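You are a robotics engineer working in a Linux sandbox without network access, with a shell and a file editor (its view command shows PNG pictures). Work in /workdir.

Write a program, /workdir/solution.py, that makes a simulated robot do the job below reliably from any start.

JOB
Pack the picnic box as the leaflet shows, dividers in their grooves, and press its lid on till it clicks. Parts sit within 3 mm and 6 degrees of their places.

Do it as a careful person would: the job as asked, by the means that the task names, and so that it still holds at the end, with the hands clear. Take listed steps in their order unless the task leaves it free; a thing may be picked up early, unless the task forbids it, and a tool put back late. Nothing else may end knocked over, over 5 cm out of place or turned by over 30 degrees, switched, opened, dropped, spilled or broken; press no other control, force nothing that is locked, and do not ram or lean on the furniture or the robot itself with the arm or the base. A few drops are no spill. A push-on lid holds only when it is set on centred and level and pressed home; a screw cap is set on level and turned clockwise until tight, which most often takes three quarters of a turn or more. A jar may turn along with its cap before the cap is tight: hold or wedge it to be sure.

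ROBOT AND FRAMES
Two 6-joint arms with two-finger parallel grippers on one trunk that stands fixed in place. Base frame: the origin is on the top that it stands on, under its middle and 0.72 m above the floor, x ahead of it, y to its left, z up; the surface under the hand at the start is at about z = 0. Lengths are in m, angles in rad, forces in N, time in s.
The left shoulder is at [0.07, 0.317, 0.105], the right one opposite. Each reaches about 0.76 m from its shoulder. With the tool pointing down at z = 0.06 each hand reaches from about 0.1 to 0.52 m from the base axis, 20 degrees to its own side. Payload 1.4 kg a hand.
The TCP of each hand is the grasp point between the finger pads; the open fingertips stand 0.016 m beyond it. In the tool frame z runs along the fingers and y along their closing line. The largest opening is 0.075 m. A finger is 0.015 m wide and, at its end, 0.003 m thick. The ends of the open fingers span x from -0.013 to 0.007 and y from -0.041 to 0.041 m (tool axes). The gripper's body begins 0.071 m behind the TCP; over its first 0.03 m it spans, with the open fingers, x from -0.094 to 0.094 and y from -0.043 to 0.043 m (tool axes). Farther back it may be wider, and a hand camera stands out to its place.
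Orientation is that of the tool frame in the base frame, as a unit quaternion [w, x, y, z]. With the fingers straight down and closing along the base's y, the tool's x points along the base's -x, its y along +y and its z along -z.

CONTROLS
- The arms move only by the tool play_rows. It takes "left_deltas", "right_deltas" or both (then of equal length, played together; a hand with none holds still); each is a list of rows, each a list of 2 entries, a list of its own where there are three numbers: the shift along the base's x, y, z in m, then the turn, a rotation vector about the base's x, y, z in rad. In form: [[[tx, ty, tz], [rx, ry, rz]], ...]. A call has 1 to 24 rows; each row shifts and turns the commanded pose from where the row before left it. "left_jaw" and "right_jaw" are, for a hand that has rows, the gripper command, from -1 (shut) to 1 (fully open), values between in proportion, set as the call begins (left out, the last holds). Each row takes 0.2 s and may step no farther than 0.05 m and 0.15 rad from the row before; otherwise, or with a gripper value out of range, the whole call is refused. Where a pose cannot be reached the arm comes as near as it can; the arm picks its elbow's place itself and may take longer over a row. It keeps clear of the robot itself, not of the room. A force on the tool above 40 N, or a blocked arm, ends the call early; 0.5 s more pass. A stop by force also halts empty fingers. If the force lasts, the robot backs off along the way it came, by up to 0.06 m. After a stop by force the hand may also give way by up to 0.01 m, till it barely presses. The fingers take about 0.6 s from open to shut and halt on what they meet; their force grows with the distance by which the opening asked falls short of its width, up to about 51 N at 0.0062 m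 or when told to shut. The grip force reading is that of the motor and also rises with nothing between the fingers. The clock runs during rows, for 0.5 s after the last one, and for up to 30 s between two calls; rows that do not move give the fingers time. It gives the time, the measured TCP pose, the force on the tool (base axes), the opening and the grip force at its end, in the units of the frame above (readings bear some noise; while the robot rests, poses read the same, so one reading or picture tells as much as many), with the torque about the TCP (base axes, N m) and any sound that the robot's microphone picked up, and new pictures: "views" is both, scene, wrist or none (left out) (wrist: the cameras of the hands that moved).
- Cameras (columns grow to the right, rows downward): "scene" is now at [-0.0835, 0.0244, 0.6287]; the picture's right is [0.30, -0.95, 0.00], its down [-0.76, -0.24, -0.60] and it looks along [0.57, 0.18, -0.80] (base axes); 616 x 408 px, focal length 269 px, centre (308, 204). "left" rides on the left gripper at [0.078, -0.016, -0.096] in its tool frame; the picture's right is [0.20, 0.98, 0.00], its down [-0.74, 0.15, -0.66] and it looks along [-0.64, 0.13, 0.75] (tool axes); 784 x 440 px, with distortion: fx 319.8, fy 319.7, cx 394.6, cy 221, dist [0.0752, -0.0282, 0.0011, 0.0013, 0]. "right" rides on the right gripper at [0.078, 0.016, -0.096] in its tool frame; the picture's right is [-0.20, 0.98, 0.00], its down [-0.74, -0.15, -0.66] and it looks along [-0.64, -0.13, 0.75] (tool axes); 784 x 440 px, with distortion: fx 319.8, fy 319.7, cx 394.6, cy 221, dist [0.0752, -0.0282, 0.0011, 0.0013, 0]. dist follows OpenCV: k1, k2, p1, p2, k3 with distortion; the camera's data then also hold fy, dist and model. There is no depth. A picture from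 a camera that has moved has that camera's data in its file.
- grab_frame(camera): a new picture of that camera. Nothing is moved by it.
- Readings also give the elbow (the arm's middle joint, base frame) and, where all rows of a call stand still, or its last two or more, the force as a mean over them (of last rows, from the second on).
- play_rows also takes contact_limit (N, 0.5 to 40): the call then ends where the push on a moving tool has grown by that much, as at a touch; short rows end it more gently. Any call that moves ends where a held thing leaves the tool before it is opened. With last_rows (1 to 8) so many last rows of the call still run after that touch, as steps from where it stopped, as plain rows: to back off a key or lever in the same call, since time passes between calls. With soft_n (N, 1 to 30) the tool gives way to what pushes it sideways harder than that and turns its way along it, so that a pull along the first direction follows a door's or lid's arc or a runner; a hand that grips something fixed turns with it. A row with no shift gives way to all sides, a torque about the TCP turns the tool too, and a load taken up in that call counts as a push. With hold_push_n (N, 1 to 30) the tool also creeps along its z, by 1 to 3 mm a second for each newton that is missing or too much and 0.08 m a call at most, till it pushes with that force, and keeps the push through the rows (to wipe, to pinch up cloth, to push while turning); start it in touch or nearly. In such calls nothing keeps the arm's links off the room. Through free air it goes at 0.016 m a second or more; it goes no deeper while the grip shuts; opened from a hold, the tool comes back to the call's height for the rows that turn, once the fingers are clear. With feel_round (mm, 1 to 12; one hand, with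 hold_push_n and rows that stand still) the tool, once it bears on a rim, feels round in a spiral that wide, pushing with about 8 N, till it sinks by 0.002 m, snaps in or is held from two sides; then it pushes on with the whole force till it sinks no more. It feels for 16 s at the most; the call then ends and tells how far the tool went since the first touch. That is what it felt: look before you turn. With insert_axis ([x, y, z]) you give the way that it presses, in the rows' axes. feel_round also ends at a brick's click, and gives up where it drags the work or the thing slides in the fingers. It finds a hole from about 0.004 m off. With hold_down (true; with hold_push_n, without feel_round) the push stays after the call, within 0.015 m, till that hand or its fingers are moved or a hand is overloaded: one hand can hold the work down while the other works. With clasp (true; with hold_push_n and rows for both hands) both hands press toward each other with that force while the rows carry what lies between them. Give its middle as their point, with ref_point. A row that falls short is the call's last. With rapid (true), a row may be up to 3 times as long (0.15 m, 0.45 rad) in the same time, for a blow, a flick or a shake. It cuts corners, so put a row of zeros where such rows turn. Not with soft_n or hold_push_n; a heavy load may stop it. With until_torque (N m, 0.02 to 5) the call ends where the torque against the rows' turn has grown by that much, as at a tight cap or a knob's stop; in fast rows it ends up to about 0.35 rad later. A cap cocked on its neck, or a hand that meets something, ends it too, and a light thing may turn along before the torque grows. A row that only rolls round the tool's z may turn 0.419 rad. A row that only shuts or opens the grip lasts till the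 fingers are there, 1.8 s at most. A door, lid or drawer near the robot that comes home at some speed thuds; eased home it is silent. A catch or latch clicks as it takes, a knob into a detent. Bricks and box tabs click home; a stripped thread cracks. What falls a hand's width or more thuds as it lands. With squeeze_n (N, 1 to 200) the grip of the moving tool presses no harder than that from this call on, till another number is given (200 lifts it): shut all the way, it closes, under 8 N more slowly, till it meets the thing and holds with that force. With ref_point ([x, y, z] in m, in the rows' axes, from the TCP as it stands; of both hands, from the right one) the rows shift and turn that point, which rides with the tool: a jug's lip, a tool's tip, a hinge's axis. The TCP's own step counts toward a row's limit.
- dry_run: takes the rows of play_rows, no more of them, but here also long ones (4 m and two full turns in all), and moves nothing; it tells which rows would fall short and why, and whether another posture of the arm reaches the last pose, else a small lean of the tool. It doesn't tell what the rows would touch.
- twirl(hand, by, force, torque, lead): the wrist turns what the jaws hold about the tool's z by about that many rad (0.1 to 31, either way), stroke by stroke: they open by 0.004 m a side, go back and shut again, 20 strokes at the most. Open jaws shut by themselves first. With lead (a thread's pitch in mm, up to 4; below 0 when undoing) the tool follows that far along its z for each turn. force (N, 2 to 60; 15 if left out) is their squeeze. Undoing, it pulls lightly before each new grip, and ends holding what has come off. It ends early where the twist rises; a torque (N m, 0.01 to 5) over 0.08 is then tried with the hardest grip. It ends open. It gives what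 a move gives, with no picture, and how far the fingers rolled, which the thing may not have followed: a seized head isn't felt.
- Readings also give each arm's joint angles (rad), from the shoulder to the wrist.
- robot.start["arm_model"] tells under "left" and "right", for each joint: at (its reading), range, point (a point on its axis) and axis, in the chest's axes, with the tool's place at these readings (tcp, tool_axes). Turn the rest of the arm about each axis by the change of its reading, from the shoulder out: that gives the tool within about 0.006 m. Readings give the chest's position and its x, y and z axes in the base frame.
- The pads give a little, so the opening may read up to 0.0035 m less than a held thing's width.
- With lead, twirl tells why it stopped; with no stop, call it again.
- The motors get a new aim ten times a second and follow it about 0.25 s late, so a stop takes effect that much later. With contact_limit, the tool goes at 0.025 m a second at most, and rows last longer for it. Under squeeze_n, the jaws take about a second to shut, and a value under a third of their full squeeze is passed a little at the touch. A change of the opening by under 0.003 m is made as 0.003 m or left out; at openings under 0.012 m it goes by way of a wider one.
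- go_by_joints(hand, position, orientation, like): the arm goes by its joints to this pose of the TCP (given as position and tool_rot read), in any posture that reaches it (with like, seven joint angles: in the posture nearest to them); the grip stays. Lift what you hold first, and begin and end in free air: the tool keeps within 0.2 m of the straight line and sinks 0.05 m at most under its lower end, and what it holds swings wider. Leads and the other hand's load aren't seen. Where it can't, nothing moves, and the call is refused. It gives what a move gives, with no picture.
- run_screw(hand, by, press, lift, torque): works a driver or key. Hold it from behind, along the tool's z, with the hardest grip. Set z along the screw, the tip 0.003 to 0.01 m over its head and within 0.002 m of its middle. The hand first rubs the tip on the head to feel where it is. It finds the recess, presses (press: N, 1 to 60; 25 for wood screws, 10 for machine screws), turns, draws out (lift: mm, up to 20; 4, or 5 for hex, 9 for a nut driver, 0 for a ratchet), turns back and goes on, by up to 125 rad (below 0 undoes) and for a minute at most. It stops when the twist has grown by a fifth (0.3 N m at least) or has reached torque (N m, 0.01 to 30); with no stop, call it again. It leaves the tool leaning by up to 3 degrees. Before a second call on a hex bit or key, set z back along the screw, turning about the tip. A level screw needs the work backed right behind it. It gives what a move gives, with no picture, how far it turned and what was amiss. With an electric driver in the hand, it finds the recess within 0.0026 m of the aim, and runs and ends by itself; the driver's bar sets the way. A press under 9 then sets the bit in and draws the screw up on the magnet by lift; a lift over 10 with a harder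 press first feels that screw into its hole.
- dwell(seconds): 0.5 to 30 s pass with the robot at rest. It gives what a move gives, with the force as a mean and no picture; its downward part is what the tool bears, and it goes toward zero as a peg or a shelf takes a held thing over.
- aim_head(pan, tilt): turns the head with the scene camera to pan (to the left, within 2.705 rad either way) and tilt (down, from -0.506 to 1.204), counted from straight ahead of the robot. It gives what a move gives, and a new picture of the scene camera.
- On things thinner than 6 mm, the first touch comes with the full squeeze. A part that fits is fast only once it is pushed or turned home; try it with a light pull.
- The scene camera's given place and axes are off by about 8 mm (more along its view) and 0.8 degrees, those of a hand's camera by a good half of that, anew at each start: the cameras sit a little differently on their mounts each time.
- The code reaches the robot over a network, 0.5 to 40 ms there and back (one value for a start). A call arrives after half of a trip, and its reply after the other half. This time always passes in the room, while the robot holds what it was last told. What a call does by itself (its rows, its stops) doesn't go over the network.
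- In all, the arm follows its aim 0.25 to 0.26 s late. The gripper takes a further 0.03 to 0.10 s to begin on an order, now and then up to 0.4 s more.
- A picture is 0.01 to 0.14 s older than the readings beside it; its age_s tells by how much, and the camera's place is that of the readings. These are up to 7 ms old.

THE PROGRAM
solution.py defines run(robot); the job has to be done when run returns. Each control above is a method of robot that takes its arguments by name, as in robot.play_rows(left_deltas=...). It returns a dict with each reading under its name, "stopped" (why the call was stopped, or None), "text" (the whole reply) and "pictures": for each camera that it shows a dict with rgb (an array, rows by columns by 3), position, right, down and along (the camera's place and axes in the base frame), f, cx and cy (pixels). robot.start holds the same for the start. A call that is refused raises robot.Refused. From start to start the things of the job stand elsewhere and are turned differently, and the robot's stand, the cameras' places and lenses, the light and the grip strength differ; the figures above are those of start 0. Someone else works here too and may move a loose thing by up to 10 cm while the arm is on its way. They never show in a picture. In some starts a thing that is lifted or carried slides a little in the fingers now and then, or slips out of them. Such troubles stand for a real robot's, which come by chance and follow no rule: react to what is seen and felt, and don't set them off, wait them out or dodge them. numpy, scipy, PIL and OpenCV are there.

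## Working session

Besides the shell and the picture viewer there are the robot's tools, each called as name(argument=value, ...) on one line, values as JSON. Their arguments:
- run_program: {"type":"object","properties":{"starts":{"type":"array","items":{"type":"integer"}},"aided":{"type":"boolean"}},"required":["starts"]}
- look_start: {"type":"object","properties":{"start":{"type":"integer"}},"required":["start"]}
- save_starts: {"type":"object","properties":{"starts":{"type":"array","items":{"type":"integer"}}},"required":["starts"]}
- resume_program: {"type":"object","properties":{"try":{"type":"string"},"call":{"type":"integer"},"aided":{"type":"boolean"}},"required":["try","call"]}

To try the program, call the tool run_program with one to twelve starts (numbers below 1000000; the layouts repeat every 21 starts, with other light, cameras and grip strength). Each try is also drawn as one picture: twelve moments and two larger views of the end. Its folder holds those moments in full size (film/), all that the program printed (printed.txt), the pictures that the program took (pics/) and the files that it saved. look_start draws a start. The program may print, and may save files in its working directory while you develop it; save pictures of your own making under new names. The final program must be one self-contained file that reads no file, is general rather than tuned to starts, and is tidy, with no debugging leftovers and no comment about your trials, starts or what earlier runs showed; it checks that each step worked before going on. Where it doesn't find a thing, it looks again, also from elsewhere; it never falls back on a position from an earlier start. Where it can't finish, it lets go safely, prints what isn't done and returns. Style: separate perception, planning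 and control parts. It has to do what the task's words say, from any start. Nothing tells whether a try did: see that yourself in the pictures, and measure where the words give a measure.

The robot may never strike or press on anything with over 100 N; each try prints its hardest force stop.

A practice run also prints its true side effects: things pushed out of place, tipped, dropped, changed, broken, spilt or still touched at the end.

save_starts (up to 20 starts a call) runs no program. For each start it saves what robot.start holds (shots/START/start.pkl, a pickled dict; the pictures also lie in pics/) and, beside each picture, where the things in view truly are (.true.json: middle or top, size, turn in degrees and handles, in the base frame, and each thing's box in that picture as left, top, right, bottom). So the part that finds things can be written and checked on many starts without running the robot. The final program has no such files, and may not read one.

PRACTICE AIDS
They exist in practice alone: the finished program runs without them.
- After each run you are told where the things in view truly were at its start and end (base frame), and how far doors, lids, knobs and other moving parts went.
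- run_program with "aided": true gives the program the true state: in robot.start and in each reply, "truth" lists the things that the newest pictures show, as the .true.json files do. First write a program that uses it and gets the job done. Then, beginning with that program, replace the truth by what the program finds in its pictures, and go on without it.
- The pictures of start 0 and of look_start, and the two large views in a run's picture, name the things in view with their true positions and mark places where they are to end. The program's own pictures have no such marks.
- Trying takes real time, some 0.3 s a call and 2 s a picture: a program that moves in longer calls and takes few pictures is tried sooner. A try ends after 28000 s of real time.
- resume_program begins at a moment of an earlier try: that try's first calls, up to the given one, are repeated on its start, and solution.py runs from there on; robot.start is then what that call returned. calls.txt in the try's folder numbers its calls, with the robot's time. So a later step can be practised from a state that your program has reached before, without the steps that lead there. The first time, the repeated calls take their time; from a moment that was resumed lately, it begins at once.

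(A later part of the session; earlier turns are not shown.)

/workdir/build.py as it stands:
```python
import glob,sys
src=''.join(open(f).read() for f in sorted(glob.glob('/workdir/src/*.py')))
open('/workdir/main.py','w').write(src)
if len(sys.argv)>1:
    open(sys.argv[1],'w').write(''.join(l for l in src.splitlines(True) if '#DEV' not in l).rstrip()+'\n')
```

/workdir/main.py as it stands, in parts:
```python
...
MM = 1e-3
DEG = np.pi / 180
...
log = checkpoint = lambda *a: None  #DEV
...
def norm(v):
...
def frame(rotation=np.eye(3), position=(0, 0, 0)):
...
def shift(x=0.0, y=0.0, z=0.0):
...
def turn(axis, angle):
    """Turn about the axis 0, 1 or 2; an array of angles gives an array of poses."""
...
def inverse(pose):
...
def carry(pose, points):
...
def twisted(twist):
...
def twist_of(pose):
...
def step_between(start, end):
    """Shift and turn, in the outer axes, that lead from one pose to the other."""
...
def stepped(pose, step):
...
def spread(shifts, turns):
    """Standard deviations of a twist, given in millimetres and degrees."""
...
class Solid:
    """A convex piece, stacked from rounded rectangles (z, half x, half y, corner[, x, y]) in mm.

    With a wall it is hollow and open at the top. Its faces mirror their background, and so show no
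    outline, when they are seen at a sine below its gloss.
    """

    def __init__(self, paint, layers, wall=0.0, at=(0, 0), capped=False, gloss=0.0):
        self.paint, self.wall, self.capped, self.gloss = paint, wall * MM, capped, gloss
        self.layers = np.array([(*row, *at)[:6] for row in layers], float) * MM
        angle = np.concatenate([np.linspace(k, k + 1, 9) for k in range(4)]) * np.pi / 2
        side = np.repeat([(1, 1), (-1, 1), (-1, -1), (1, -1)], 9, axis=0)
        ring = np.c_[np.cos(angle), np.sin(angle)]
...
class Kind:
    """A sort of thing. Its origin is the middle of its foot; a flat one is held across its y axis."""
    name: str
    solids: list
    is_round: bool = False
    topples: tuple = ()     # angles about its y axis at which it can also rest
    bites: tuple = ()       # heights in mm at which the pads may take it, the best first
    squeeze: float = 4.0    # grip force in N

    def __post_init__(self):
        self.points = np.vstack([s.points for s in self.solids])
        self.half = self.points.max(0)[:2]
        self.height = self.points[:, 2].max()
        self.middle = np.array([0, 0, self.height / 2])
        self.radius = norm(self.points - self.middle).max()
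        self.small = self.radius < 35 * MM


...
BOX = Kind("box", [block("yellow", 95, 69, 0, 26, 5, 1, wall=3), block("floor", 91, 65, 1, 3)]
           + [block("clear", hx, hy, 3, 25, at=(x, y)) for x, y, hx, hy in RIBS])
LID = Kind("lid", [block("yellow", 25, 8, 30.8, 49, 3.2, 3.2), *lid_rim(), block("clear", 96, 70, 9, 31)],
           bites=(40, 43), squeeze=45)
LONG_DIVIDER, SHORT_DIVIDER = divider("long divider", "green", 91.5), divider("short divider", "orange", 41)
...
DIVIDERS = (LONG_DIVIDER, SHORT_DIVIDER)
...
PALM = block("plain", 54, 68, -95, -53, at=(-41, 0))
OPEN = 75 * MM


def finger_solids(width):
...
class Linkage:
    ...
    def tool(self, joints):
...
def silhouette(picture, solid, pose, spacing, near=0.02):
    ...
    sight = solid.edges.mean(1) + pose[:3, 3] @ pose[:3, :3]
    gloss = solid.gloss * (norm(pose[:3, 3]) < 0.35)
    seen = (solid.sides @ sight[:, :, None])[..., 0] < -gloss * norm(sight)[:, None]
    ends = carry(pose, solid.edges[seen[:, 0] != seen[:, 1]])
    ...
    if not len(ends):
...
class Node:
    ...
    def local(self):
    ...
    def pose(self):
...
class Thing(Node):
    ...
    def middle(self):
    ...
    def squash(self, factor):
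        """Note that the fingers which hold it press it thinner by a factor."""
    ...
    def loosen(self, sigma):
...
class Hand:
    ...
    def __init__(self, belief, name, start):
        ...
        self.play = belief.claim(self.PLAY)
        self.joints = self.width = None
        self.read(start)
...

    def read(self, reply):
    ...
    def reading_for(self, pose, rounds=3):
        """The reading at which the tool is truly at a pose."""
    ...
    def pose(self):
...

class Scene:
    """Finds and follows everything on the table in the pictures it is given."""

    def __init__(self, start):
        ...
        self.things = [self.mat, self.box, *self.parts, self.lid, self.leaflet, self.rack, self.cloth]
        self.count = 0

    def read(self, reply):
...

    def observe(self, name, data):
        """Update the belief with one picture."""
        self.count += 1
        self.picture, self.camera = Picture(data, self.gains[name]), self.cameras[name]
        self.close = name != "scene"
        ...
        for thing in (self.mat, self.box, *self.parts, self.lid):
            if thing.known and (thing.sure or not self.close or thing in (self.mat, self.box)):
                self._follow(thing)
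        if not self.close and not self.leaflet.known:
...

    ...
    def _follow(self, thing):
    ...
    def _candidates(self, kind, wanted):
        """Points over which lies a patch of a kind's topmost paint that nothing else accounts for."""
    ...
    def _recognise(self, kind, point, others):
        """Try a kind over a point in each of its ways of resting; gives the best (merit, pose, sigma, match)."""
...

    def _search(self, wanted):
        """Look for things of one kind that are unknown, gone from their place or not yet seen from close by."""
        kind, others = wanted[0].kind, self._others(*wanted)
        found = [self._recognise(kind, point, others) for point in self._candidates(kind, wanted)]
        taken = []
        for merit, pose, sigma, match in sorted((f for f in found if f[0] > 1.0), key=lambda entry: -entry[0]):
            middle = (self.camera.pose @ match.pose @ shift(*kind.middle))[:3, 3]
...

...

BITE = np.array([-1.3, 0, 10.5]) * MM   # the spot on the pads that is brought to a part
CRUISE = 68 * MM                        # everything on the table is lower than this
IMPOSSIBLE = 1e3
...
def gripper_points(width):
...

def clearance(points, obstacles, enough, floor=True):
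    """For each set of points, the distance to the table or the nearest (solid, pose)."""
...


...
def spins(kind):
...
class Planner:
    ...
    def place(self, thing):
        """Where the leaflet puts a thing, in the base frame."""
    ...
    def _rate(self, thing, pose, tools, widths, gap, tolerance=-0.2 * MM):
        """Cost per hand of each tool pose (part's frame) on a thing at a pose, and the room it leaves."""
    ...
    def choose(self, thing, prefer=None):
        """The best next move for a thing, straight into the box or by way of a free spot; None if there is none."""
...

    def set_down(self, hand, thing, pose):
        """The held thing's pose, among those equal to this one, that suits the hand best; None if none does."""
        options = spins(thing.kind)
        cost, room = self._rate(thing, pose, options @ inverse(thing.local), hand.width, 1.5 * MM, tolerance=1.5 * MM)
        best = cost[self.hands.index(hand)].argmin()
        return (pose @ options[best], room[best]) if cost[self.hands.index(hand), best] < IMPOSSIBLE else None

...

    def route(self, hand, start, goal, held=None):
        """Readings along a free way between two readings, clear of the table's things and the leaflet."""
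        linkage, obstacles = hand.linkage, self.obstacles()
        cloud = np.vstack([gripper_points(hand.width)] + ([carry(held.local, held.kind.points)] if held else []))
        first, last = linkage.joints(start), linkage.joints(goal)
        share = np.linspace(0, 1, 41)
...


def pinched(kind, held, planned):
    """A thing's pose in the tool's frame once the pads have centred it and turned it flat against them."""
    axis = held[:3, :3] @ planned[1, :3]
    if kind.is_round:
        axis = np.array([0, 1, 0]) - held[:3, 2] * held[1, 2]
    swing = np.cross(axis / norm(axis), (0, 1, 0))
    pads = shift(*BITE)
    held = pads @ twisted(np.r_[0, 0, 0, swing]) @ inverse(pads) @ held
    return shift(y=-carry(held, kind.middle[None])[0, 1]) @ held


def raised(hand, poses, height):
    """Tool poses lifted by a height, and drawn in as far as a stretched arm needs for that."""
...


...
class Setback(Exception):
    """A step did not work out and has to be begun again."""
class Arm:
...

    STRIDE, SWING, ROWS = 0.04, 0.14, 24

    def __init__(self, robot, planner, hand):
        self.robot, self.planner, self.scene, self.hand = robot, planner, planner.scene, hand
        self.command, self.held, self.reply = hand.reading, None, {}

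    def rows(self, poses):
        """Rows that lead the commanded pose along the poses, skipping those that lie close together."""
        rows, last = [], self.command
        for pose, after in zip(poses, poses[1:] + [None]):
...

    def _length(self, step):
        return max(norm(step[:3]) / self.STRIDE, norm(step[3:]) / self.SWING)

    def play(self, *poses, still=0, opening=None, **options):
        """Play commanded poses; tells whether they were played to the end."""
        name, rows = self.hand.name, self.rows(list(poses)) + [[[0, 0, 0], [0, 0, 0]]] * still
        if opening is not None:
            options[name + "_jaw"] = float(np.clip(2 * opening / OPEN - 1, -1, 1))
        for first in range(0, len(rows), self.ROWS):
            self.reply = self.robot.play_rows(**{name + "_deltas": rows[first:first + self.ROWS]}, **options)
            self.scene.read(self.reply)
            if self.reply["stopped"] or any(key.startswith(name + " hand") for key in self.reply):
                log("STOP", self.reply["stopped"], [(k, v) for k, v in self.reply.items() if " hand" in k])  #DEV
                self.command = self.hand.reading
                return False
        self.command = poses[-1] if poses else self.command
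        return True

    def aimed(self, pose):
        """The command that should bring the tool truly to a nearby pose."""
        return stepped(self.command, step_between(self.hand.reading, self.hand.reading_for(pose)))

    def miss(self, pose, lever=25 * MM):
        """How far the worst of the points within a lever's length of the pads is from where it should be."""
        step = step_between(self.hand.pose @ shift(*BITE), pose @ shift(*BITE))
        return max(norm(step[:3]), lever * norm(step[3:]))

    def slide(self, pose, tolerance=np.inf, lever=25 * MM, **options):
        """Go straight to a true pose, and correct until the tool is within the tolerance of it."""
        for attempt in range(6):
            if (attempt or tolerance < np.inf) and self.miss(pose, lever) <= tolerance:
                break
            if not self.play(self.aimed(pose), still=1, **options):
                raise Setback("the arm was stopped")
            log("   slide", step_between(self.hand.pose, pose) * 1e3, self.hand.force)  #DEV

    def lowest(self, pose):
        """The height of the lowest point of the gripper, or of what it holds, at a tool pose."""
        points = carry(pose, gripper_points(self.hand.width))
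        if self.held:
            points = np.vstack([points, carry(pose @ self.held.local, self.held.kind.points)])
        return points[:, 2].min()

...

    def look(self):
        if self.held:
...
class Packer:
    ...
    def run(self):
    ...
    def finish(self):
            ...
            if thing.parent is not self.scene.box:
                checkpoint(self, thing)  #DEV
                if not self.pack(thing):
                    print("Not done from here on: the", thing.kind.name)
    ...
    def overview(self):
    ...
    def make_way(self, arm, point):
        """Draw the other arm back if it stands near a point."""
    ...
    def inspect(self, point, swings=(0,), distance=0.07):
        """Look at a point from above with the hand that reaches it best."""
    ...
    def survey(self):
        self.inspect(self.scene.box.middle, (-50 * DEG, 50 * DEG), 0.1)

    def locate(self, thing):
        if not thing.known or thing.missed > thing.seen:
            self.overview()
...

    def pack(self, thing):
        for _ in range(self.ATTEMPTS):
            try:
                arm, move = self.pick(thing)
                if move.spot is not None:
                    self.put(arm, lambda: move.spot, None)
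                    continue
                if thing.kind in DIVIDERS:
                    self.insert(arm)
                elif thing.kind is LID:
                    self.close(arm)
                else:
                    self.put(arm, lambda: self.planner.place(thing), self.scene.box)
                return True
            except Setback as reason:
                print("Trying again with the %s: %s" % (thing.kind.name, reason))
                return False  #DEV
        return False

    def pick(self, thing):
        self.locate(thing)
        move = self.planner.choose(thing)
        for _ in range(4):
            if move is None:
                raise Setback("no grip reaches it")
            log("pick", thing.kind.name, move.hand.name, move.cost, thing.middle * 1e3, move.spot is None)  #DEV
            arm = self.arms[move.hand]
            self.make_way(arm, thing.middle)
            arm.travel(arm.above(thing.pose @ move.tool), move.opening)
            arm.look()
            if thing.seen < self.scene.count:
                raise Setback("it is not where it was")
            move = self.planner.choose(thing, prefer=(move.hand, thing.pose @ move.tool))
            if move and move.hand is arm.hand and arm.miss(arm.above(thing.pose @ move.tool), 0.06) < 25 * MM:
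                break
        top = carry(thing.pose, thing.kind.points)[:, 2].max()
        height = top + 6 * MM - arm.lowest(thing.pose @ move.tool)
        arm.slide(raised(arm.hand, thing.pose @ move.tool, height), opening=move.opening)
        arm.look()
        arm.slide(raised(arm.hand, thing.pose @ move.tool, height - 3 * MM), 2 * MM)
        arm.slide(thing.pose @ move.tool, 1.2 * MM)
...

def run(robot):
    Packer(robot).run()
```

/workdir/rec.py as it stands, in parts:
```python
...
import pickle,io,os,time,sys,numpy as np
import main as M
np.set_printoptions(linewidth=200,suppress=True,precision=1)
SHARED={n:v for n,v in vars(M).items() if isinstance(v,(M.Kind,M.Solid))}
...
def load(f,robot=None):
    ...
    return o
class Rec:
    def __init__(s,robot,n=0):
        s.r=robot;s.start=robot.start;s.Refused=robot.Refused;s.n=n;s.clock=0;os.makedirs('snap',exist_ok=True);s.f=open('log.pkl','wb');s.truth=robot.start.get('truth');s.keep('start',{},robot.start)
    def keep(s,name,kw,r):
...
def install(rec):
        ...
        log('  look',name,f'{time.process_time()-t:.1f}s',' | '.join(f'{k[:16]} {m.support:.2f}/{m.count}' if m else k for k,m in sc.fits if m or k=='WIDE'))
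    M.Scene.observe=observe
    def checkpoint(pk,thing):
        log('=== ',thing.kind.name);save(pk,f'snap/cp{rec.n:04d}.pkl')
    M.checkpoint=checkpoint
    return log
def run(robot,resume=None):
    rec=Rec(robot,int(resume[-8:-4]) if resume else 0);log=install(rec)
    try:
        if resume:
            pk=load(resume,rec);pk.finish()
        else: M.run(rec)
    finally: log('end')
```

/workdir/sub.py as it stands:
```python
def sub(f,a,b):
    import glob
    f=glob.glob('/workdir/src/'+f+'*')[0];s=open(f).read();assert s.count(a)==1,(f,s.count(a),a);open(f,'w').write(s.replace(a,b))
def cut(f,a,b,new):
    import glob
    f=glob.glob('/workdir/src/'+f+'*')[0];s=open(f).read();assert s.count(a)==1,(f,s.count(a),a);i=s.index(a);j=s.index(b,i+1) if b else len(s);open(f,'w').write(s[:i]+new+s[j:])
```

View /workdir/v/a.png

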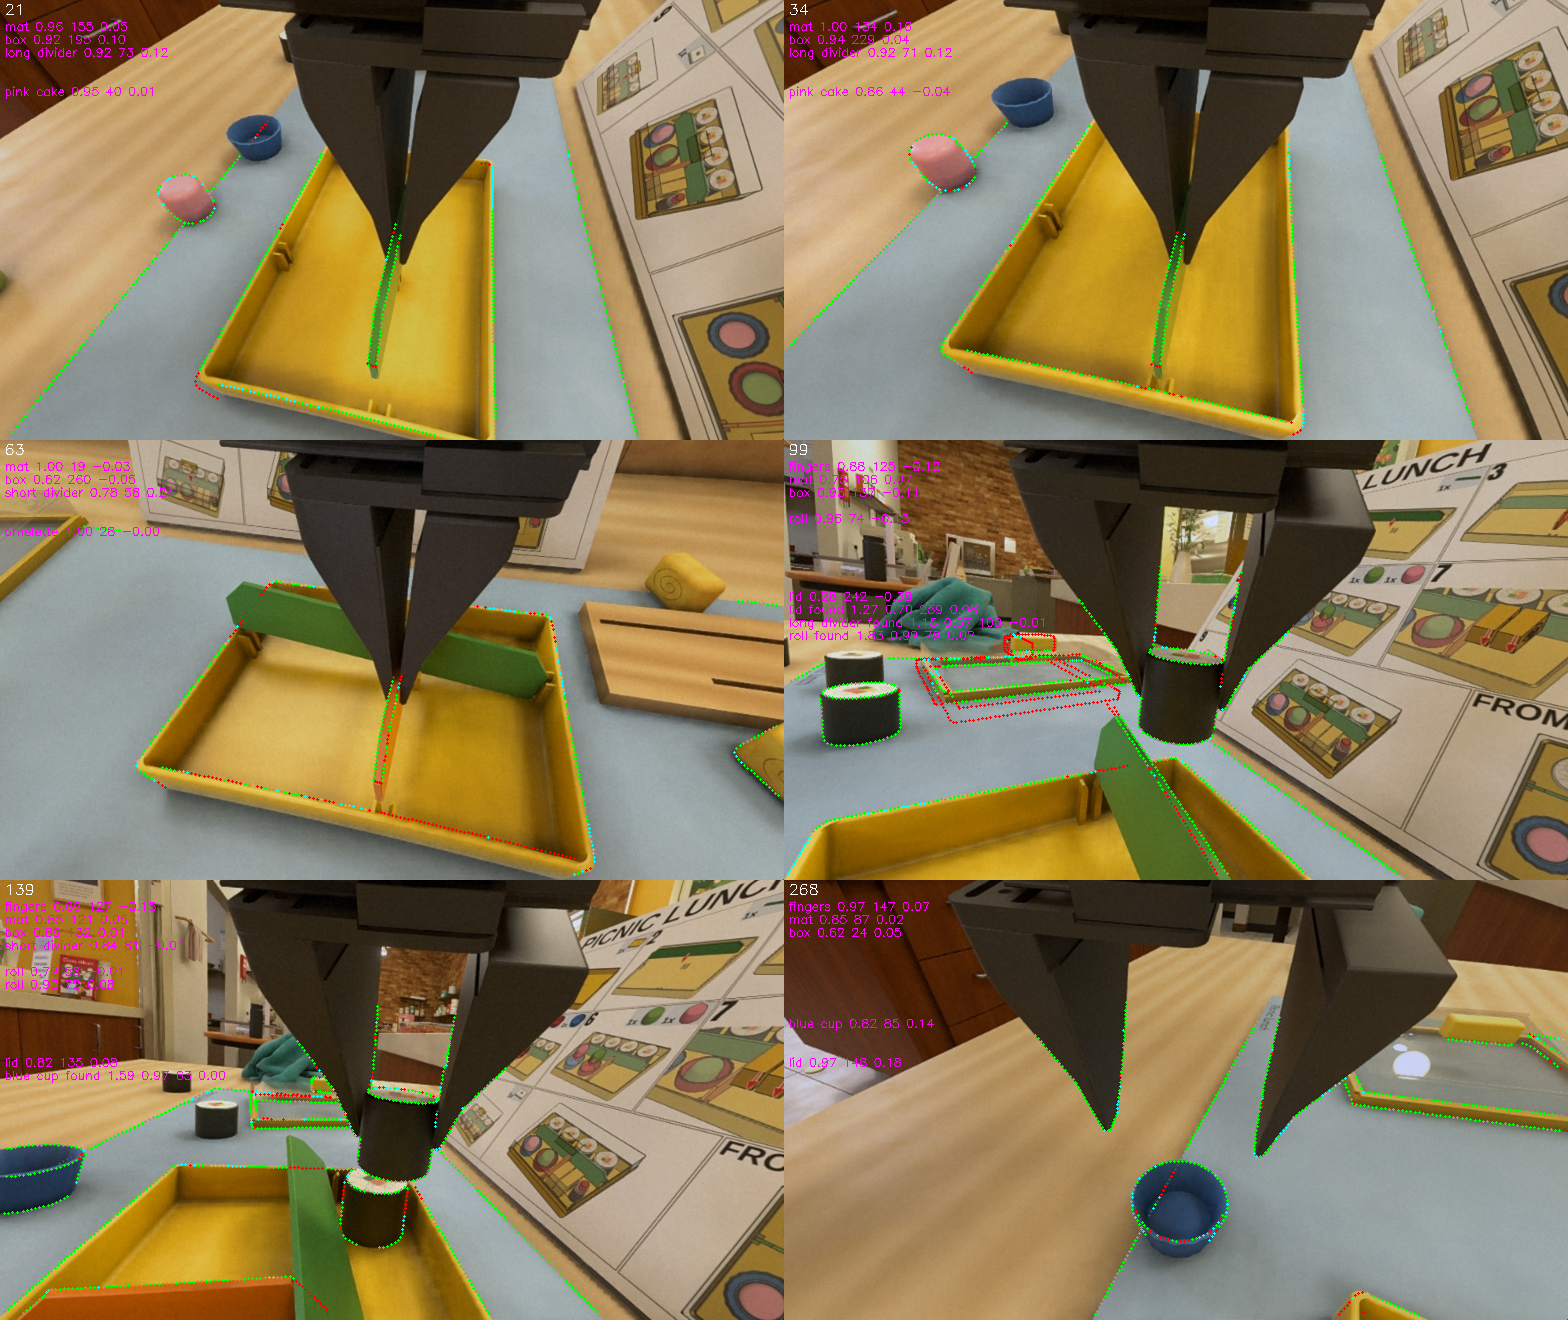

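```bash
cd /workdir; cat > /tmp/e.py <<'EOF'
from sub import *
sub('c','''    gloss = solid.gloss * (norm(pose[:3, 3]) < 0.35)
    seen = (solid.sides @ sight[:, :, None])[..., 0] < -gloss * norm(sight)[:, None]''','''    gloss = solid.gloss * (norm(pose[:3, 3]) < 0.35)
    seen = (solid.sides @ sight[:, :, None])[..., 0] < -gloss * norm(sight)[:, None] * abs(solid.sides[..., 1])''')
sub('b','''Its faces mirror their background, and so show no
    outline, when they are seen at a sine below its gloss.''','''Its faces across y mirror their background, and so
    show no outline, when they are seen at a sine below its gloss.''')
cut('e','def pinched(','def raised(','')
sub('d','''class Scene:
''','''def pinched(kind, held, planned):
    """A thing's pose in the tool's frame once the pads have centred it and turned it flat against them."""
    axis = held[:3, :3] @ planned[1, :3]
    if kind.is_round:
        axis = np.array([0, 1, 0]) - held[:3, 2] * held[1, 2]
    swing = np.cross(axis / norm(axis), (0, 1, 0))
    held = shift(*BITE) @ twisted(np.r_[0, 0, 0, swing]) @ shift(*-BITE) @ held
    return shift(y=-carry(held, kind.middle[None])[0, 1]) @ held


class Scene:
''')
sub('e','''BITE = np.array([-1.3, 0, 10.5]) * MM   # the spot on the pads that is brought to a part
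CRUISE = 68 * MM                        #''','CRUISE = 68 * MM    #')
sub('b','OPEN = 75 * MM\n','OPEN = 75 * MM\nBITE = np.array([-1.3, 0, 10.5]) * MM   # the spot on the pads that is brought to a part\n')
sub('d','''    def observe(self, name, data):
        """Update the belief with one picture."""
        self.count += 1
''','''    def take(self, hand, thing, planned, width):
        """Note that a hand has closed on a thing of some width, about as planned (thing in the tool's frame)."""
        held = pinched(thing.kind, inverse(hand.pose) @ thing.pose, planned)
        turns = np.array([2, 3, 2]) if thing.kind.small else np.array([0.7, 0.7, 0.4])
        thing.put(hand.pose @ held, spread(np.array([1.2, 0.3, 0.7]), turns), hand)
        thing.squash(min((hand.width + 0.5 * MM) / width, 1) if thing.kind.small else 1)
        hand.held = thing

    def leave(self, hand, parent):
        """Note that a hand has let go of what it held, in the box or on the table."""
        thing, hand.held = hand.held, None
        thing.put(thing.pose, spread(1.5, 3 if thing.kind.small else 1.5), parent)
        if parent:
            self.jostle()

    def jostle(self):
        """Allow for the box, and for what is in it, having been touched."""
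        self.box.loosen(spread(np.array([0.6, 0.6, 0]), np.array([0, 0, 0.3])))
        for thing in self.parts:
            if thing.parent is self.box and thing.kind.small:
                thing.loosen(spread(np.array([0.4, 0.4, 0.1]), np.array([0.3, 0.3, 1])))

    def observe(self, name, data):
        """Update the belief with one picture."""
        self.count += 1
        for thing in (hand.held for hand in self.hands.values() if hand.held):
            thing.loosen(spread(np.array([0.2, 0.05, 0.2]), np.array([0.1, 0.5 if thing.kind.small else 0.2, 0.1])))
''')
sub('d','self.joints = self.width = None','self.joints = self.width = self.held = None')
sub('d','''            if thing.known and (thing.sure or not self.close or thing in (self.mat, self.box)):
                self._follow(thing)''','''            if thing.known and (thing.sure or not self.close or thing in (self.mat, self.box)):
                self._follow(thing)''')
sub('e','def set_down(self, hand, thing, pose):','def set_down(self, hand, pose, width):')
sub('e','''        options = spins(thing.kind)
        cost, room = self._rate(thing, pose, options @ inverse(thing.local), hand.width, 1.5 * MM''','''        thing, options = hand.held, spins(hand.held.kind)
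        cost, room = self._rate(thing, pose, options @ inverse(thing.local), width, 1.5 * MM''')
sub('e','return (pose @ options[best], room[best]) if','return (options[best], room[best]) if')
sub('e','''"""The held thing's pose, among those equal to this one, that suits the hand best; None if none does."""''','''"""The spin of the held thing at a pose that suits the hand best, and the room it leaves; None if none does."""''')
sub('e','def route(self, hand, start, goal, held=None):','def route(self, hand, start, goal):')
sub('e','''        cloud = np.vstack([gripper_points(hand.width)] + ([carry(held.local, held.kind.points)] if held else []))
''','''        cloud = load_points(hand)
''')
sub('e','''def clearance(points''','''def load_points(hand):
    """Points on a gripper and on what it holds, in the tool's frame."""
    held = [carry(hand.held.local, hand.held.kind.points)] if hand.held else []
    return np.vstack([gripper_points(hand.width), *held])


def clearance(points''')
sub('b','squeeze: float = 4.0','squeeze: float = 3.2')
cut('f','    STRIDE, SWING, ROWS','    def rows(self','''    STRIDE, SWING, ROWS = 0.04, 0.14, 24
    STICTION = np.array([6, 7, 12, 10, 7, 6]) * 1e-3    # how far a joint's aim may stray before it follows
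    SETTLING = (2.2, -1.6, 1.05, -0.5, 0)

    def __init__(self, robot, planner, hand):
        self.robot, self.planner, self.scene, self.hand = robot, planner, planner.scene, hand
        self.command, self.settled, self.reply = hand.reading, 1, {}

''')
cut('f','    def rows(self','    def look(self','''    def _length(self, step):
        return max(norm(step[:3]) / self.STRIDE, norm(step[3:]) / self.SWING)

    def play(self, *readings, still=0, opening=None, **options):
        """Lead the arm through readings, a row or more for each; tells whether it was played to the end."""
        name, rows = self.hand.name, []
        for start, end in zip((self.command, *readings), readings):
            step = step_between(start, end)
            count = int(self._length(step)) + 1
            rows += [(step / count).reshape(2, 3).tolist()] * count
        rows += [[[0, 0, 0], [0, 0, 0]]] * still
        if opening is not None:
            options[name + "_jaw"] = float(np.clip(2 * opening / OPEN - 1, -1, 1))
        for first in range(0, len(rows), self.ROWS):
            self.reply = self.robot.play_rows(**{name + "_deltas": rows[first:first + self.ROWS]}, **options)
            self.scene.read(self.reply)
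            if self.reply["stopped"] or any(key.startswith(name + " hand") for key in self.reply):
                log("STOP", self.reply["stopped"], [(k, v) for k, v in self.reply.items() if " hand" in k])  #DEV
                self.command, self.settled = self.hand.reading, 0
                return False
        self.command = readings[-1] if readings else self.command
        return True

    def _rocked(self, reading, amount):
        """A reading with every joint rocked a little, in the way that shifts the fingertips least."""
        linkage = self.hand.linkage
        joints = linkage.joints(reading)
        ways = np.array(list(itertools.product((1,), *[(1, -1)] * 4, (1,)))) * self.STICTION
        way = ways[norm((linkage.tool(joints + ways) - linkage.tool(joints))[:, :3, 3]).argmin()]
        return linkage.tool(joints + amount * way) @ inverse(linkage.tool(joints)) @ reading

    def slide(self, pose, settle=True, **options):
        """Go straight to a true pose. Rocking the joints on the way keeps their friction from holding them back."""
        goal = self.hand.reading_for(pose)
        step = step_between(self.command, goal)
        count = int(max(norm(step[:3]) / (9 * MM), norm(step[3:]) / 0.07)) + 1
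        amounts = [1.6 * (-1) ** (count - k) for k in range(1, count)] + list(self.SETTLING if settle else [0])
        way = [self._rocked(stepped(self.command, step * min(k / count, 1)), a) for k, a in enumerate(amounts, 1)]
        if not self.play(*way, **options):
            raise Setback("the arm was stopped")
        lag = step_between(self.command, self.hand.reading)
        log("   slide", lag * 1e3, self.hand.force)  #DEV
        if settle and (norm(lag[:3]) < 2.5 * MM or self.settled == 0):
            self.settled += 1
            self.command = stepped(self.command, lag / min(self.settled, 6))

    def miss(self, pose, lever=25 * MM):
        """How far the worst of the points within a lever's length of the pads is from where it should be."""
        step = step_between(self.hand.pose @ shift(*BITE), pose @ shift(*BITE))
        return max(norm(step[:3]), lever * norm(step[3:]))

    def steer(self, goal, tolerance, lever=25 * MM, rounds=3, **options):
        """Slide to a goal, which each look refines, until the tool is seen within the tolerance of it."""
        for _ in range(rounds):
            self.slide(goal(), **options)
            self.look()
            log("   miss", step_between(self.hand.pose, goal()) * 1e3)  #DEV
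            if self.miss(goal(), lever) < tolerance:
                break
        return self.miss(goal(), lever)

    def lowest(self, pose):
        """The height of the lowest point of the gripper, or of what it holds, at a tool pose."""
        return carry(pose, load_points(self.hand))[:, 2].min()

    def above(self, pose):
        return raised(self.hand, pose, max(CRUISE - self.lowest(pose), 0))

    def rise(self):
        if self.lowest(self.hand.pose) < CRUISE - 8 * MM:
            self.slide(self.above(self.hand.pose), settle=False)

    def travel(self, pose, opening=None):
        """Go over everything on the table to a true pose."""
        self.rise()
        way, kept = self.planner.route(self.hand, self.hand.reading, self.hand.reading_for(pose)), [self.command]
        for reading, after in zip(way[1:], way[2:]):
            if self._length(step_between(kept[-1], after)) >= 1:
                kept.append(reading)
        if not self.play(*kept[1:], way[-1], still=1, opening=opening):
            self.planner.barred.append((self.hand, pose))
            raise Setback("the arm did not get there")
        log("   travel", step_between(self.hand.pose, pose) * 1e3)  #DEV

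''')
sub('f','''        if self.held:
            self.held.loosen(spread(0.4, 0.8))
''','')
cut('f','    def pack(self, thing):','def run(robot):','''    def pack(self, thing):
        for _ in range(self.ATTEMPTS):
            try:
                arm, move = self.pick(thing)
                if move.spot is not None:
                    self.put(arm, move, lambda: move.spot, None)
                    continue
                if thing.kind in DIVIDERS:
                    self.insert(arm, move)
                elif thing.kind is LID:
                    self.close(arm, move)
                else:
                    self.put(arm, move, lambda: self.planner.place(thing), self.scene.box)
                return True
            except Setback as reason:
                print("Trying again with the %s: %s" % (thing.kind.name, reason))
                return False  #DEV
        return False

    def pick(self, thing):
        self.locate(thing)
        move = self.planner.choose(thing)
        for _ in range(4):
            if move is None:
                raise Setback("no grip reaches it")
            log("pick", thing.kind.name, move.hand.name, np.array(move.cost) * (1, 1e3), thing.middle * 1e3, move.spot is None)  #DEV
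            arm = self.arms[move.hand]
            self.make_way(arm, thing.middle)
            arm.travel(arm.above(thing.pose @ move.tool), move.opening)
            arm.look()
            if thing.seen < self.scene.count:
                raise Setback("it is not where it was")
            move = self.planner.choose(thing, prefer=(move.hand, thing.pose @ move.tool))
            if move and move.hand is arm.hand and arm.miss(arm.above(thing.pose @ move.tool), 0.06) < 25 * MM:
                break
        height = carry(thing.pose, thing.kind.points)[:, 2].max() + 7 * MM - arm.lowest(thing.pose @ move.tool)
        arm.steer(lambda: raised(arm.hand, thing.pose @ move.tool, height), 3 * MM, opening=move.opening)
        arm.steer(lambda: thing.pose @ move.tool, 1.8 * MM)
        arm.play(still=1, opening=0, squeeze_n=thing.kind.squeeze)
        log(" shut", arm.hand.width * 1e3, move.width * 1e3, arm.reply[arm.hand.name + "_gripper_force"], twist_of(move.tool @ inverse(arm.hand.pose) @ thing.pose) * 1e3)  #DEV
        if not -12 * MM < arm.hand.width - move.width < 4 * MM:
            arm.play(still=3, opening=move.opening)
            arm.rise()
            raise Setback("the fingers did not close on it")
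        self.scene.take(arm.hand, thing, inverse(move.tool), move.width)
        arm.rise()
        return arm, move

    def bring(self, arm, move, target):
        """Carry the held thing to above a target; gives a function for the tool's pose there, as it is refined."""
        thing, choice = arm.hand.held, self.planner.set_down(arm.hand, target(), move.width)
        if choice is None:
            raise Setback("it cannot be set down as it is held")

        def goal(offset=np.eye(4)):
            return target() @ choice[0] @ offset @ inverse(thing.local)

        log("bring room", choice[1] * 1e3)  #DEV
        self.make_way(arm, target()[:3, 3])
        arm.travel(arm.above(goal()))
        arm.look()
        return goal, choice[1]

    def release(self, arm, parent, opening):
        thing = arm.hand.held
        arm.play(still=2, opening=opening)
        self.scene.leave(arm.hand, parent)
        arm.rise()
        arm.look()
        log("DONE", thing.kind.name, thing.seen == self.scene.count, twist_of(inverse(self.planner.place(thing)) @ thing.pose) * 1e3)  #DEV

    def put(self, arm, move, target, parent):
        goal, room = self.bring(arm, move, target)
        arm.steer(lambda: goal(shift(z=38 * MM)), 1.2 * MM)
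        arm.steer(lambda: goal(shift(z=0.5 * MM)), 1.2 * MM, rounds=2)
        self.release(arm, parent, move.width + 2 * np.clip(room + 0.5 * MM, 1.5 * MM, 6 * MM))

    def insert(self, arm, move):
        """Start the end that lies away from the camera, push it home along the box, then lower the other."""
        thing = arm.hand.held
        goal, _ = self.bring(arm, move, lambda: self.planner.place(thing))
        half, near = thing.kind.half[0], np.sign(thing.local[0, 0])
        dip, clear = (8 * MM, 35 * MM) if thing.kind is LONG_DIVIDER else (0, 38 * MM)

        def stage(height, back, dip):
            pivot = shift(near * half)
            return lambda: goal(shift(near * back, 0, height) @ pivot @ turn(1, -near * dip / half / 2) @ inverse(pivot))

        arm.steer(stage(clear, 2 * MM, dip), 0.9 * MM, 1.5 * half, rounds=4)
        arm.slide(stage(26 * MM, 2 * MM, dip)(), settle=False)
        self.scene.jostle()
        arm.steer(stage(26 * MM, -0.8 * MM, dip), 1.2 * MM, half, rounds=2)
        arm.slide(stage(17 * MM, -0.5 * MM, 0)())
        self.scene.jostle()
        arm.look()
        arm.slide(stage(-0.5 * MM, 0, 0)())
        self.scene.jostle()
        arm.look()
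        self.release(arm, self.scene.box, 15 * MM)
        self.inspect(thing.middle, (50 * DEG,))
        log("DONE", thing.kind.name, thing.seen == self.scene.count, twist_of(inverse(self.planner.place(thing)) @ thing.pose) * 1e3)  #DEV

    def close(self, arm, move):
        thing = arm.hand.held
        goal, _ = self.bring(arm, move, lambda: self.planner.place(thing))
        arm.steer(lambda: goal(shift(z=24 * MM)), 1.5 * MM, 0.1)
        arm.steer(lambda: goal(shift(z=9 * MM)), 1 * MM, 0.1)
        arm.slide(goal(shift(z=1 * MM)))
        arm.look()
        arm.play(still=12, hold_push_n=25)
        log(arm.reply["text"])  #DEV
        arm.look()
        self.release(arm, self.scene.box, move.width + 16 * MM)


''')
EOF
python3 /tmp/e.py; python3 build.py
python3 - <<'EOF'
s=open('/workdir/rec.py').read()
s=s.replace("    M.Scene.observe=observe\n","""    M.Scene.observe=observe
    for nm in EVENTS:
        def wrap(nm,f):
            def g(sc,*a):
                rec.depth+=1
                if rec.depth==1: pickle.dump((rec.n,'event',nm,[('T',sc.things.index(x)) if isinstance(x,M.Thing) else ('H',x.name) if isinstance(x,M.Hand) else ('V',x) for x in a]),rec.f)
                try: return f(sc,*a)
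                finally: rec.depth-=1
            return g
        if hasattr(M.Scene,nm): setattr(M.Scene,nm,wrap(nm,getattr(M.Scene,nm)))
""").replace("s.clock=0;","s.clock=0;s.depth=0;").replace("class Rec:","EVENTS=('take','leave','jostle','lose','swap')\nclass Rec:")
s=s.replace("import main as M\n","import main as M,cv2\ncv2.setNumThreads(1)\n")
open('/workdir/rec.py','w').write(s)
EOF
python3 - <<'EOF'
import sys;sys.path.insert(0,'/workdir')
import rec,cProfile,pstats,glob,time
from main import *
try:
    import threadpoolctl;print(threadpoolctl.threadpool_info())
except Exception as e: print(e)
pr=cProfile.Profile()
for i in (21,34,63,99,139,268):
    sc,name,data,truth=rec.load(glob.glob(f'/workdir/runs/008_start7/snap/{i:04d}*')[0])
    for h in sc.hands.values(): h.held=None
    t=time.time();c=time.process_time();pr.enable();sc.observe(name,data);pr.disable();print(i,time.time()-t,time.process_time()-c)
pstats.Stats(pr).sort_stats('cumtime').print_stats(22)
EOF
```

```text
No module named 'threadpoolctl'
21 2.0434584617614746 2.142592919
34 1.7196602821350098 1.8187382840000001
63 3.1505632400512695 3.351929835000001
99 4.879700422286987 5.4524702959999995
139 0.8660519123077393 0.9611862779999996
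268 0.5562729835510254 0.555999056000001
         3436063 function calls (3432405 primitive calls) in 13.215 seconds

   Ordered by: cumulative time
   List reduced from 280 to 22 due to restriction <22>

   ncalls  tottime  percall  cumtime  percall filename:lineno(function)
        6    0.003    0.001   13.215    2.203 /workdir/main.py:810(observe)
       24    0.003    0.000   11.149    0.465 /workdir/main.py:1023(_search)
       36    0.026    0.001   10.777    0.299 /workdir/main.py:1003(_recognise)
     1045    0.252    0.000    7.935    0.008 /workdir/main.py:449(__init__)
      145    0.232    0.002    7.429    0.051 /workdir/main.py:541(fit)
     9425    1.141    0.000    5.382    0.001 /workdir/main.py:431(hidden)
      445    0.059    0.000    4.434    0.010 /workdir/main.py:524(slide_onto)
    26445    1.203    0.000    2.113    0.000 /workdir/main.py:142(blocks)
     3165    0.734    0.000    2.058    0.001 /workdir/main.py:382(silhouette)
       65    0.002    0.000    1.710    0.026 /workdir/main.py:921(_follow)
       60    0.002    0.000    1.562    0.026 /workdir/main.py:907(_track)
   147463    1.191    0.000    1.191    0.000 {method 'reduce' of 'numpy.ufunc' objects}
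     1429    0.369    0.000    1.043    0.001 /workdir/main.py:478(contrast)
    31970    0.052    0.000    0.927    0.000 /workdir/main.py:48(inverse)
    11627    0.678    0.000    0.923    0.000 /workdir/main.py:358(pixels)
     3397    0.274    0.000    0.796    0.000 /workdir/main.py:470(paint_at)
      539    0.167    0.000    0.762    0.001 /workdir/main.py:490(edges)
    52228    0.047    0.000    0.718    0.000 {method 'sum' of 'numpy.ndarray' objects}
     2695    0.013    0.000    0.623    0.000 /workdir/main.py:64(twist_of)
    44388    0.466    0.000    0.601    0.000 /workdir/main.py:52(carry)
```

```bash
cd /workdir; cat > /tmp/e.py <<'EOF'
from sub import *
sub('d','''        found = [self._recognise(kind, point, others) for point in self._candidates(kind, wanted)]
''','''        found = [self._recognise(kind, point, others) for point in self._candidates(kind, wanted)
                 if self._worth_a_try(point, wanted)]
''')
sub('d','''    def _search(self, wanted):''','''    def _worth_a_try(self, point, wanted):
        """A patch is examined if it lies where a wanted thing should be, or could be in the hand's way."""
        if any(t.known and norm((t.middle - point)[:2]) < 25 * MM + t.kind.radius / 3 for t in wanted):
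            return True
        lost = [t for t in wanted if not t.known or t.missed > t.seen]
        if self.focus in lost:
            return True
        boxed = self.box.known and (abs(carry(inverse(self.box.pose), point[None])[0, :2]) < BOX.half + 10 * MM).all()
        return lost and not boxed and (not self.close or norm((self.camera.parent.pose[:3, 3] - point)[:2]) < 0.12)

    def _search(self, wanted):''')
sub('d','''        self.count = 0
''','''        self.count, self.focus = 0, None
''')
sub('f','''                checkpoint(self, thing)  #DEV
''','''                checkpoint(self, thing)  #DEV
''')
sub('f','''    def pack(self, thing):
''','''    def pack(self, thing):
        self.scene.focus = thing
''')
sub('f','''        self.inspect(self.scene.box.middle, (-50 * DEG, 50 * DEG), 0.1)
''','''        self.inspect(self.scene.box.middle, (-50 * DEG, 50 * DEG), 0.1)
        if not all(thing.known for thing in (*self.scene.parts, self.scene.lid)):
            self.overview()
''')
EOF
python3 /tmp/e.py; python3 build.py
```

```text
(no output)
```

run_program(starts=[7], aided=true)

```text
start 7: the program ran to its end; ended at 94 s after 65 calls; force stops 0; side effects: none; picture: runs/011_start7/film.png
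truly, at the start (base frame, m): seaweed rice roll middle [0.558, 0.562, 0.021], turned -145.0 degrees; long divider middle [0.297, 0.021, 0.026], turned -135.0 degrees; short divider middle [0.269, 0.049, 0.026], turned -135.0 degrees; sauce bottle middle [0.19, 0.052, 0.026], turned 36.0 degrees; seaweed rice roll middle [0.571, 0.706, 0.015], turned 57.0 degrees; seaweed rice roll middle [0.48, 0.596, 0.015], turned -46.0 degrees; seaweed rice roll middle [0.498, 0.464, 0.021], turned 176.0 degrees; fluted cup middle [0.368, 0.416, 0.017], turned -28.0 degrees; rice cake middle [0.298, 0.364, 0.022], turned -118.0 degrees; fluted cup middle [0.105, 0.15, 0.017], turned 77.0 degrees; rice cake middle [0.164, 0.375, 0.016], turned 145.0 degrees; omelette slice middle [0.249, 0.102, 0.021], turned 78.0 degrees; omelette slice middle [0.352, 0.011, 0.021], turned -116.0 degrees; snap lid middle [0.684, 0.481, 0.031], turned -33.0 degrees; flags drawer middle [0.437, -0.414, 0.042], slid to 0.0 (shut 0.0, open 0.22); candles drawer middle [0.437, -0.414, -0.098], slid to 0.0 (shut 0.0, open 0.22)
truly, at the end (base frame, m): seaweed rice roll middle [0.558, 0.562, 0.021], turned -145.0 degrees; long divider middle [0.424, 0.241, 0.039], turned 45.0 degrees; short divider middle [0.366, 0.245, 0.027], turned 135.0 degrees; sauce bottle middle [0.19, 0.052, 0.026], turned 36.0 degrees; seaweed rice roll middle [0.498, 0.464, 0.021], turned 176.0 degrees; fluted cup middle [0.368, 0.416, 0.017], turned -28.0 degrees; rice cake middle [0.298, 0.364, 0.022], turned -118.0 degrees; fluted cup middle [0.105, 0.15, 0.017], turned 77.0 degrees; rice cake middle [0.164, 0.375, 0.016], turned 145.0 degrees; omelette slice middle [0.249, 0.102, 0.021], turned 78.0 degrees; omelette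 slice middle [0.352, 0.011, 0.021], turned -116.0 degrees; snap lid middle [0.684, 0.481, 0.031], turned -33.0 degrees; picnic box middle [0.395, 0.239, 0.019], turned -135.0 degrees; picnic lunch kit board middle [0.438, 0.297, 0.009], turned -135.0 degrees; flags drawer middle [0.437, -0.414, 0.042], slid to 0.0 (shut 0.0, open 0.22); cupcake middle [0.532, -0.409, 0.192]
truly, parts that move: flags drawer slides from 0 (shut) to 220 (open) mm: 0 at the start, 0 to 0 on the way, 0 at the end; candles drawer slides from 0 (shut) to 220 (open) mm: 0 at the start, 0 to 0 on the way, 0 at the end
Trying again with the roll: no grip reaches it
Not done from here on: the roll
```

```bash
cd /workdir; cut -c1-190 runs/011*/dev.txt | head -90; grep "DONE\|shut\|STOP\|room\|end" runs/011*/dev.txt | cut -c1-150
```

```text
   0    0.0     5   look scene 4.8s mat 0.84/138 | leaflet 0.88/95 | box found 1.90 1.00/45 | lid found 1.45 0.93/178 | long divider fou 0.97/40 | short divider fo 0.88/40 | roll found 1.60 
   1    8.5    12    travel [-1.   1.5 -0.6  4.5 -0.3  3.6]
   2    8.5    14   look left 0.5s fingers 0.96/146 | mat 0.96/106 | box 0.95/196 | omelette found 1 1.00/54
   3   12.6    19    travel [ 0.2  1.1  1.1  3.7 -2.2  5.2]
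   4   12.6    21   look left 0.4s fingers 0.97/146 | mat 0.97/108 | box 1.00/141 | pink cake found  0.95/40
   4   12.6    21 ===  long divider
   4   12.6    21 pick long divider left [0.1 7.4] [292.4  14.5  25.9] True
   5   14.6    24    travel [-0.9  1.1  1.8  4.  -0.5  1.1]
   7   23.9    34    travel [-0.1  1.  -1.2  0.4 -0.7 -0.9]
   8   23.9    37   look left 0.8s mat 0.88/113 | omelette 1.00/62 | long divider fou 0.76/148 | short divider fo 0.97/64 | omelette found 1 1.00/46 | bottle found 1.8 0.96/73
   9   26.6    40    slide [ 0.8 -0.2  0.6  0.5  0.8 -0.9] [-0.3 -0.1  0.1]
  10   26.6    42   look left 0.3s mat 1.00/57 | long divider 0.59/142 | short divider 0.93/40 | omelette 0.97/34 | omelette 1.00/62 | bottle 1.00/24 | red cup found 1. 1.00/23
  10   26.6    42    miss [-0.3  1.  -0.8 -0.7  0.9  2.9]
  11   28.9    45    slide [-1.3  0.  -1.5  0.8 -1.  -4.7] [-0.3  0.1 -1.1]
  12   28.9    46   look left 0.3s mat 1.00/58 | long divider 0.50/131 | short divider 0.93/28 | omelette 1.00/35 | omelette 1.00/71
  12   28.9    46    miss [ 1.   0.2  1.8 -0.5  0.5  4.7]
  13   30.8    48    slide [ 0.3 -0.4 -0.5 -4.  -0.2 -1.1] [-0.9  0.5  0. ]
  14   30.8    50   look left 0.3s mat 1.00/58 | long divider 0.50/131 | short divider 0.94/31 | omelette 1.00/33 | omelette 1.00/71
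  14   30.8    50    miss [-0.4  0.4  0.5  3.6  0.9  0.7]
  15   33.0    54  shut 2.3 2.8 34.4 [ 0.  -0.4  0.  -1.3  1.2  0.7]
  16   34.9    58    slide [ 0.6  0.1 -1.3  3.2 -3.  -1.7] [-0.5  0.2 -0.4]
  16   34.9    58 bring room 10.0
  18   44.2    76    travel [-0.6 -1.   0.3  0.7 -4.3  5.9]
  19   44.2    77   look left 0.4s mat 0.95/155 | box 0.93/197 | long divider 0.20/84 | pink cake 0.93/40
  20   46.7    83    slide [ 1.1 -0.8  0.2  3.9 -2.9 -3.7] [-2.1  0.3 -1. ]
  21   46.7    85   look left 0.3s mat 1.00/139 | box 0.90/218 | long divider 0.19/81 | pink cake 0.86/42
  21   46.7    85    miss [-1.4 -0.3 -0.7 -5.4  4.4  0.4]
  22   48.5    89    slide [ 1.4 -0.5 -0.7  3.7 -0.8 -2. ] [ 0.4  0.5 -0.1]
  23   48.5    91   look left 0.2s mat 1.00/139 | box 0.82/220 | long divider 0.20/83 | pink cake 0.81/43
  23   48.5    91    miss [-1.5  0.2  0.8 -4.3  0.8  1.5]
  24   50.3    94    slide [ 0.9  0.4 -0.3 -0.2 -0.6  2.4] [-0.3 -0.2 -0.2]
  25   50.3    96   look left 0.4s mat 1.00/138 | box 0.91/219 | long divider 0.22/86 | pink cake 0.67/43
  25   50.3    96    miss [-1.1 -0.1  0.4  0.4  0.4 -1.7]
  26   52.3   101    slide [-0.1 -0.1 -0.  -2.2 -1.3 -0.2] [0.5 0.3 0.4]
  27   52.3   103   look left 0.3s mat 1.00/139 | box 0.86/214 | long divider 0.26/87 | pink cake 0.83/42
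  27   52.3   103    miss [ 0.1  0.   0.2  1.7  0.6 -0.1]
  28   53.3   105    slide [-0.2  0.6  1.3 -3.5 -1.4  0.1] [-1.3 -0.8  2.7]
  29   54.8   109    slide [-0.4  0.4 -0.5  2.4 -0.4 -1.8] [0.2 1.1 1.4]
  30   54.8   111   look left 0.3s mat 1.00/136 | box 0.88/225 | long divider 0.26/86 | pink cake 0.82/45
  30   54.8   111    miss [ 0.3 -0.6  0.4 -3.   0.3  1.2]
  31   56.6   116    slide [-0.1 -0.2 -0.5 -1.4 -2.2 -1.7] [-1.8 -0.1 -1. ]
  32   56.6   117   look left 0.3s mat 1.00/132 | box 0.89/234 | long divider 0.22/78 | pink cake 0.83/46
  33   58.7   123    slide [-1.2 -1.   5.2 -7.3  1.7 -8.4] [ 0.8  1.3 11.5]
  34   58.7   125   look left 0.3s mat 0.99/125 | box 0.87/234 | long divider 0.27/77 | pink cake 0.81/48
  36   61.7   130    slide [ 0.7 -0.  -0.4  3.8  6.   0. ] [-1.4 -0.8 -0.8]
  37   61.7   131   look left 0.2s mat 0.99/144 | box 0.88/204 | long divider 0.69/133 | pink cake 0.85/40
  37   61.7   131 DONE long divider True [    1.9    -1.      2.     15.5    -2.7 -3129.7]
  38   63.2   133    travel [-0.4 -0.6 -1.4 -1.   0.7 -1.7]
  39   63.2   135   look left 0.2s mat 0.95/147 | box 0.94/138 | long divider 0.94/133 | pink cake 0.93/43
  39   63.2   135 DONE long divider True [    0.8    -0.5     3.6   -89.8    -6.5 -3139.4]
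  39   63.2   135 ===  short divider
  39   63.2   135 pick short divider left [0.1 7.6] [264.1  41.6  25.9] True
  40   65.4   138    travel [ 1.2 -2.   1.9 -3.6 -9.8  8.7]
  41   65.4   140   look left 0.3s mat 0.87/132 | short divider 0.80/92 | red cup 0.97/61 | omelette 0.98/58 | omelette 0.98/46 | bottle 0.86/80
  42   67.4   142    slide [ 0.2  1.  -0.3  2.7  2.4 -1.6] [ 1.4 -1.4  0.4]
  43   67.4   144   look left 0.2s mat 0.95/115 | short divider 0.92/96 | red cup 0.84/45 | omelette 1.00/63 | omelette 1.00/47 | bottle 0.88/84
  43   67.4   144    miss [-0.2 -1.   0.6 -1.7 -2.3 -0.4]
  44   69.6   146    slide [-2.   0.  -0.2 -1.5  5.  -3.5] [-0.9  0.8 -0.3]
  45   69.6   148   look left 0.3s mat 1.00/103 | short divider 0.99/94 | omelette 0.99/69 | omelette 1.00/45 | bottle 0.84/97
  45   69.6   148    miss [ 1.8 -0.1  0.2 -1.6 -4.3  1.7]
  46   71.4   150    slide [-0.6 -0.1  0.  -2.2  2.8  0. ] [-0.8  0.9  0.1]
  47   71.4   152   look left 0.2s mat 1.00/101 | short divider 0.96/97 | omelette 0.97/69 | omelette 1.00/46 | bottle 0.85/99
  47   71.4   152    miss [ 0.8  0.2 -0.1  1.5 -2.  -0.2]
  48   72.7   154  shut 2.3 2.8 55.8 [-0.1  0.4 -0.4  0.4  2.6 -2. ]
  49   74.7   159    slide [ 1.3  0.3 -1.1  3.2 -2.9 -3.6] [0.2 0.7 0. ]
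  49   74.7   159 bring room 10.0
  50   78.2   166    travel [-1.5  2.1 -0.9  2.6  2.4 -5.2]
  51   78.2   168   look left 0.3s mat 0.98/110 | box 0.87/237 | WIDE | long divider 0.73/119 | short divider 0.92/66 | omelette 0.96/52
  52   80.5   173    slide [ 0.5 -1.2  0.3 -0.8  3.5 -2.4] [ 0.9 -0.5 -0.7]
  53   80.5   174   look left 0.3s mat 0.90/20 | box 0.80/245 | long divider 0.68/122 | short divider 0.90/67 | omelette 0.94/36
  53   80.5   174    miss [ 0.   0.4 -0.3  0.3 -1.4 -0.7]
  54   81.8   176    slide [ 1.4  0.2  1.1  0.  -3.   3.2] [1.3 0.6 0.6]
  55   83.3   179    slide [-0.5  0.  -0.   2.3  1.5 -1.1] [ 1.7 -0.6  0.5]
  56   83.3   181   look left 0.3s mat 1.00/16 | box 0.87/258 | long divider 0.64/123 | short divider 0.85/67 | omelette 1.00/24
  56   83.3   181    miss [ 0.8 -0.3  0.2 -1.7 -1.5 -4.7]
  57   85.1   184    slide [ 0.6  0.   0.7 -2.9  1.2  0.2] [0.3 1.  0.4]
  58   85.1   185   look left 0.2s mat 0.65/17 | box 0.82/268 | long divider 0.62/126 | short divider 0.88/60 | omelette 0.94/16
  59   87.1   189    slide [ 0.7  0.3  1.4  1.2 -4.2  2.6] [-1.1  0.4  0.8]
  60   87.1   191   look left 0.3s box 0.93/260 | long divider 0.53/97 | short divider 0.96/52
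  62   90.1   195    slide [-0.2  0.5 -0.1  4.4  0.4 -2.5] [-1.1  0.7  0. ]
  63   90.1   197   look left 0.4s mat 0.98/100 | box 0.89/244 | long divider 0.64/122 | short divider 0.94/84 | omelette 0.94/34
  63   90.1   197 DONE short divider True [    0.5     0.6     0.5   -18.5    -1.  -3134.6]
  64   94.1   201    travel [-1.7 -1.5  1.6 -6.9  0.9  6.8]
  65   94.1   203   look left 0.3s mat 0.97/143 | box 0.99/136 | long divider 0.77/117 | short divider 0.90/82 | pink cake 0.93/40 | blue cup found 1 0.95/56
  65   94.1   203 DONE short divider True [   -0.      1.2     1.1   -13.5    14.3 -3132.4]
  65   94.1   203 ===  roll
  65   94.1   203 end
  15   33.0    54  shut 2.3 2.8 34.4 [ 0.  -0.4  0.  -1.3  1.2  0.7]
  16   34.9    58 bring room 10.0
  37   61.7   131 DONE long divider True [    1.9    -1.      2.     15.5    -2.7 -3129.7]
  39   63.2   135 DONE long divider True [    0.8    -0.5     3.6   -89.8    -6.5 -3139.4]
  48   72.7   154  shut 2.3 2.8 55.8 [-0.1  0.4 -0.4  0.4  2.6 -2. ]
  49   74.7   159 bring room 10.0
  63   90.1   197 DONE short divider True [    0.5     0.6     0.5   -18.5    -1.  -3134.6]
  65   94.1   203 DONE short divider True [   -0.      1.2     1.1   -13.5    14.3 -3132.4]
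  65   94.1   203 end
```

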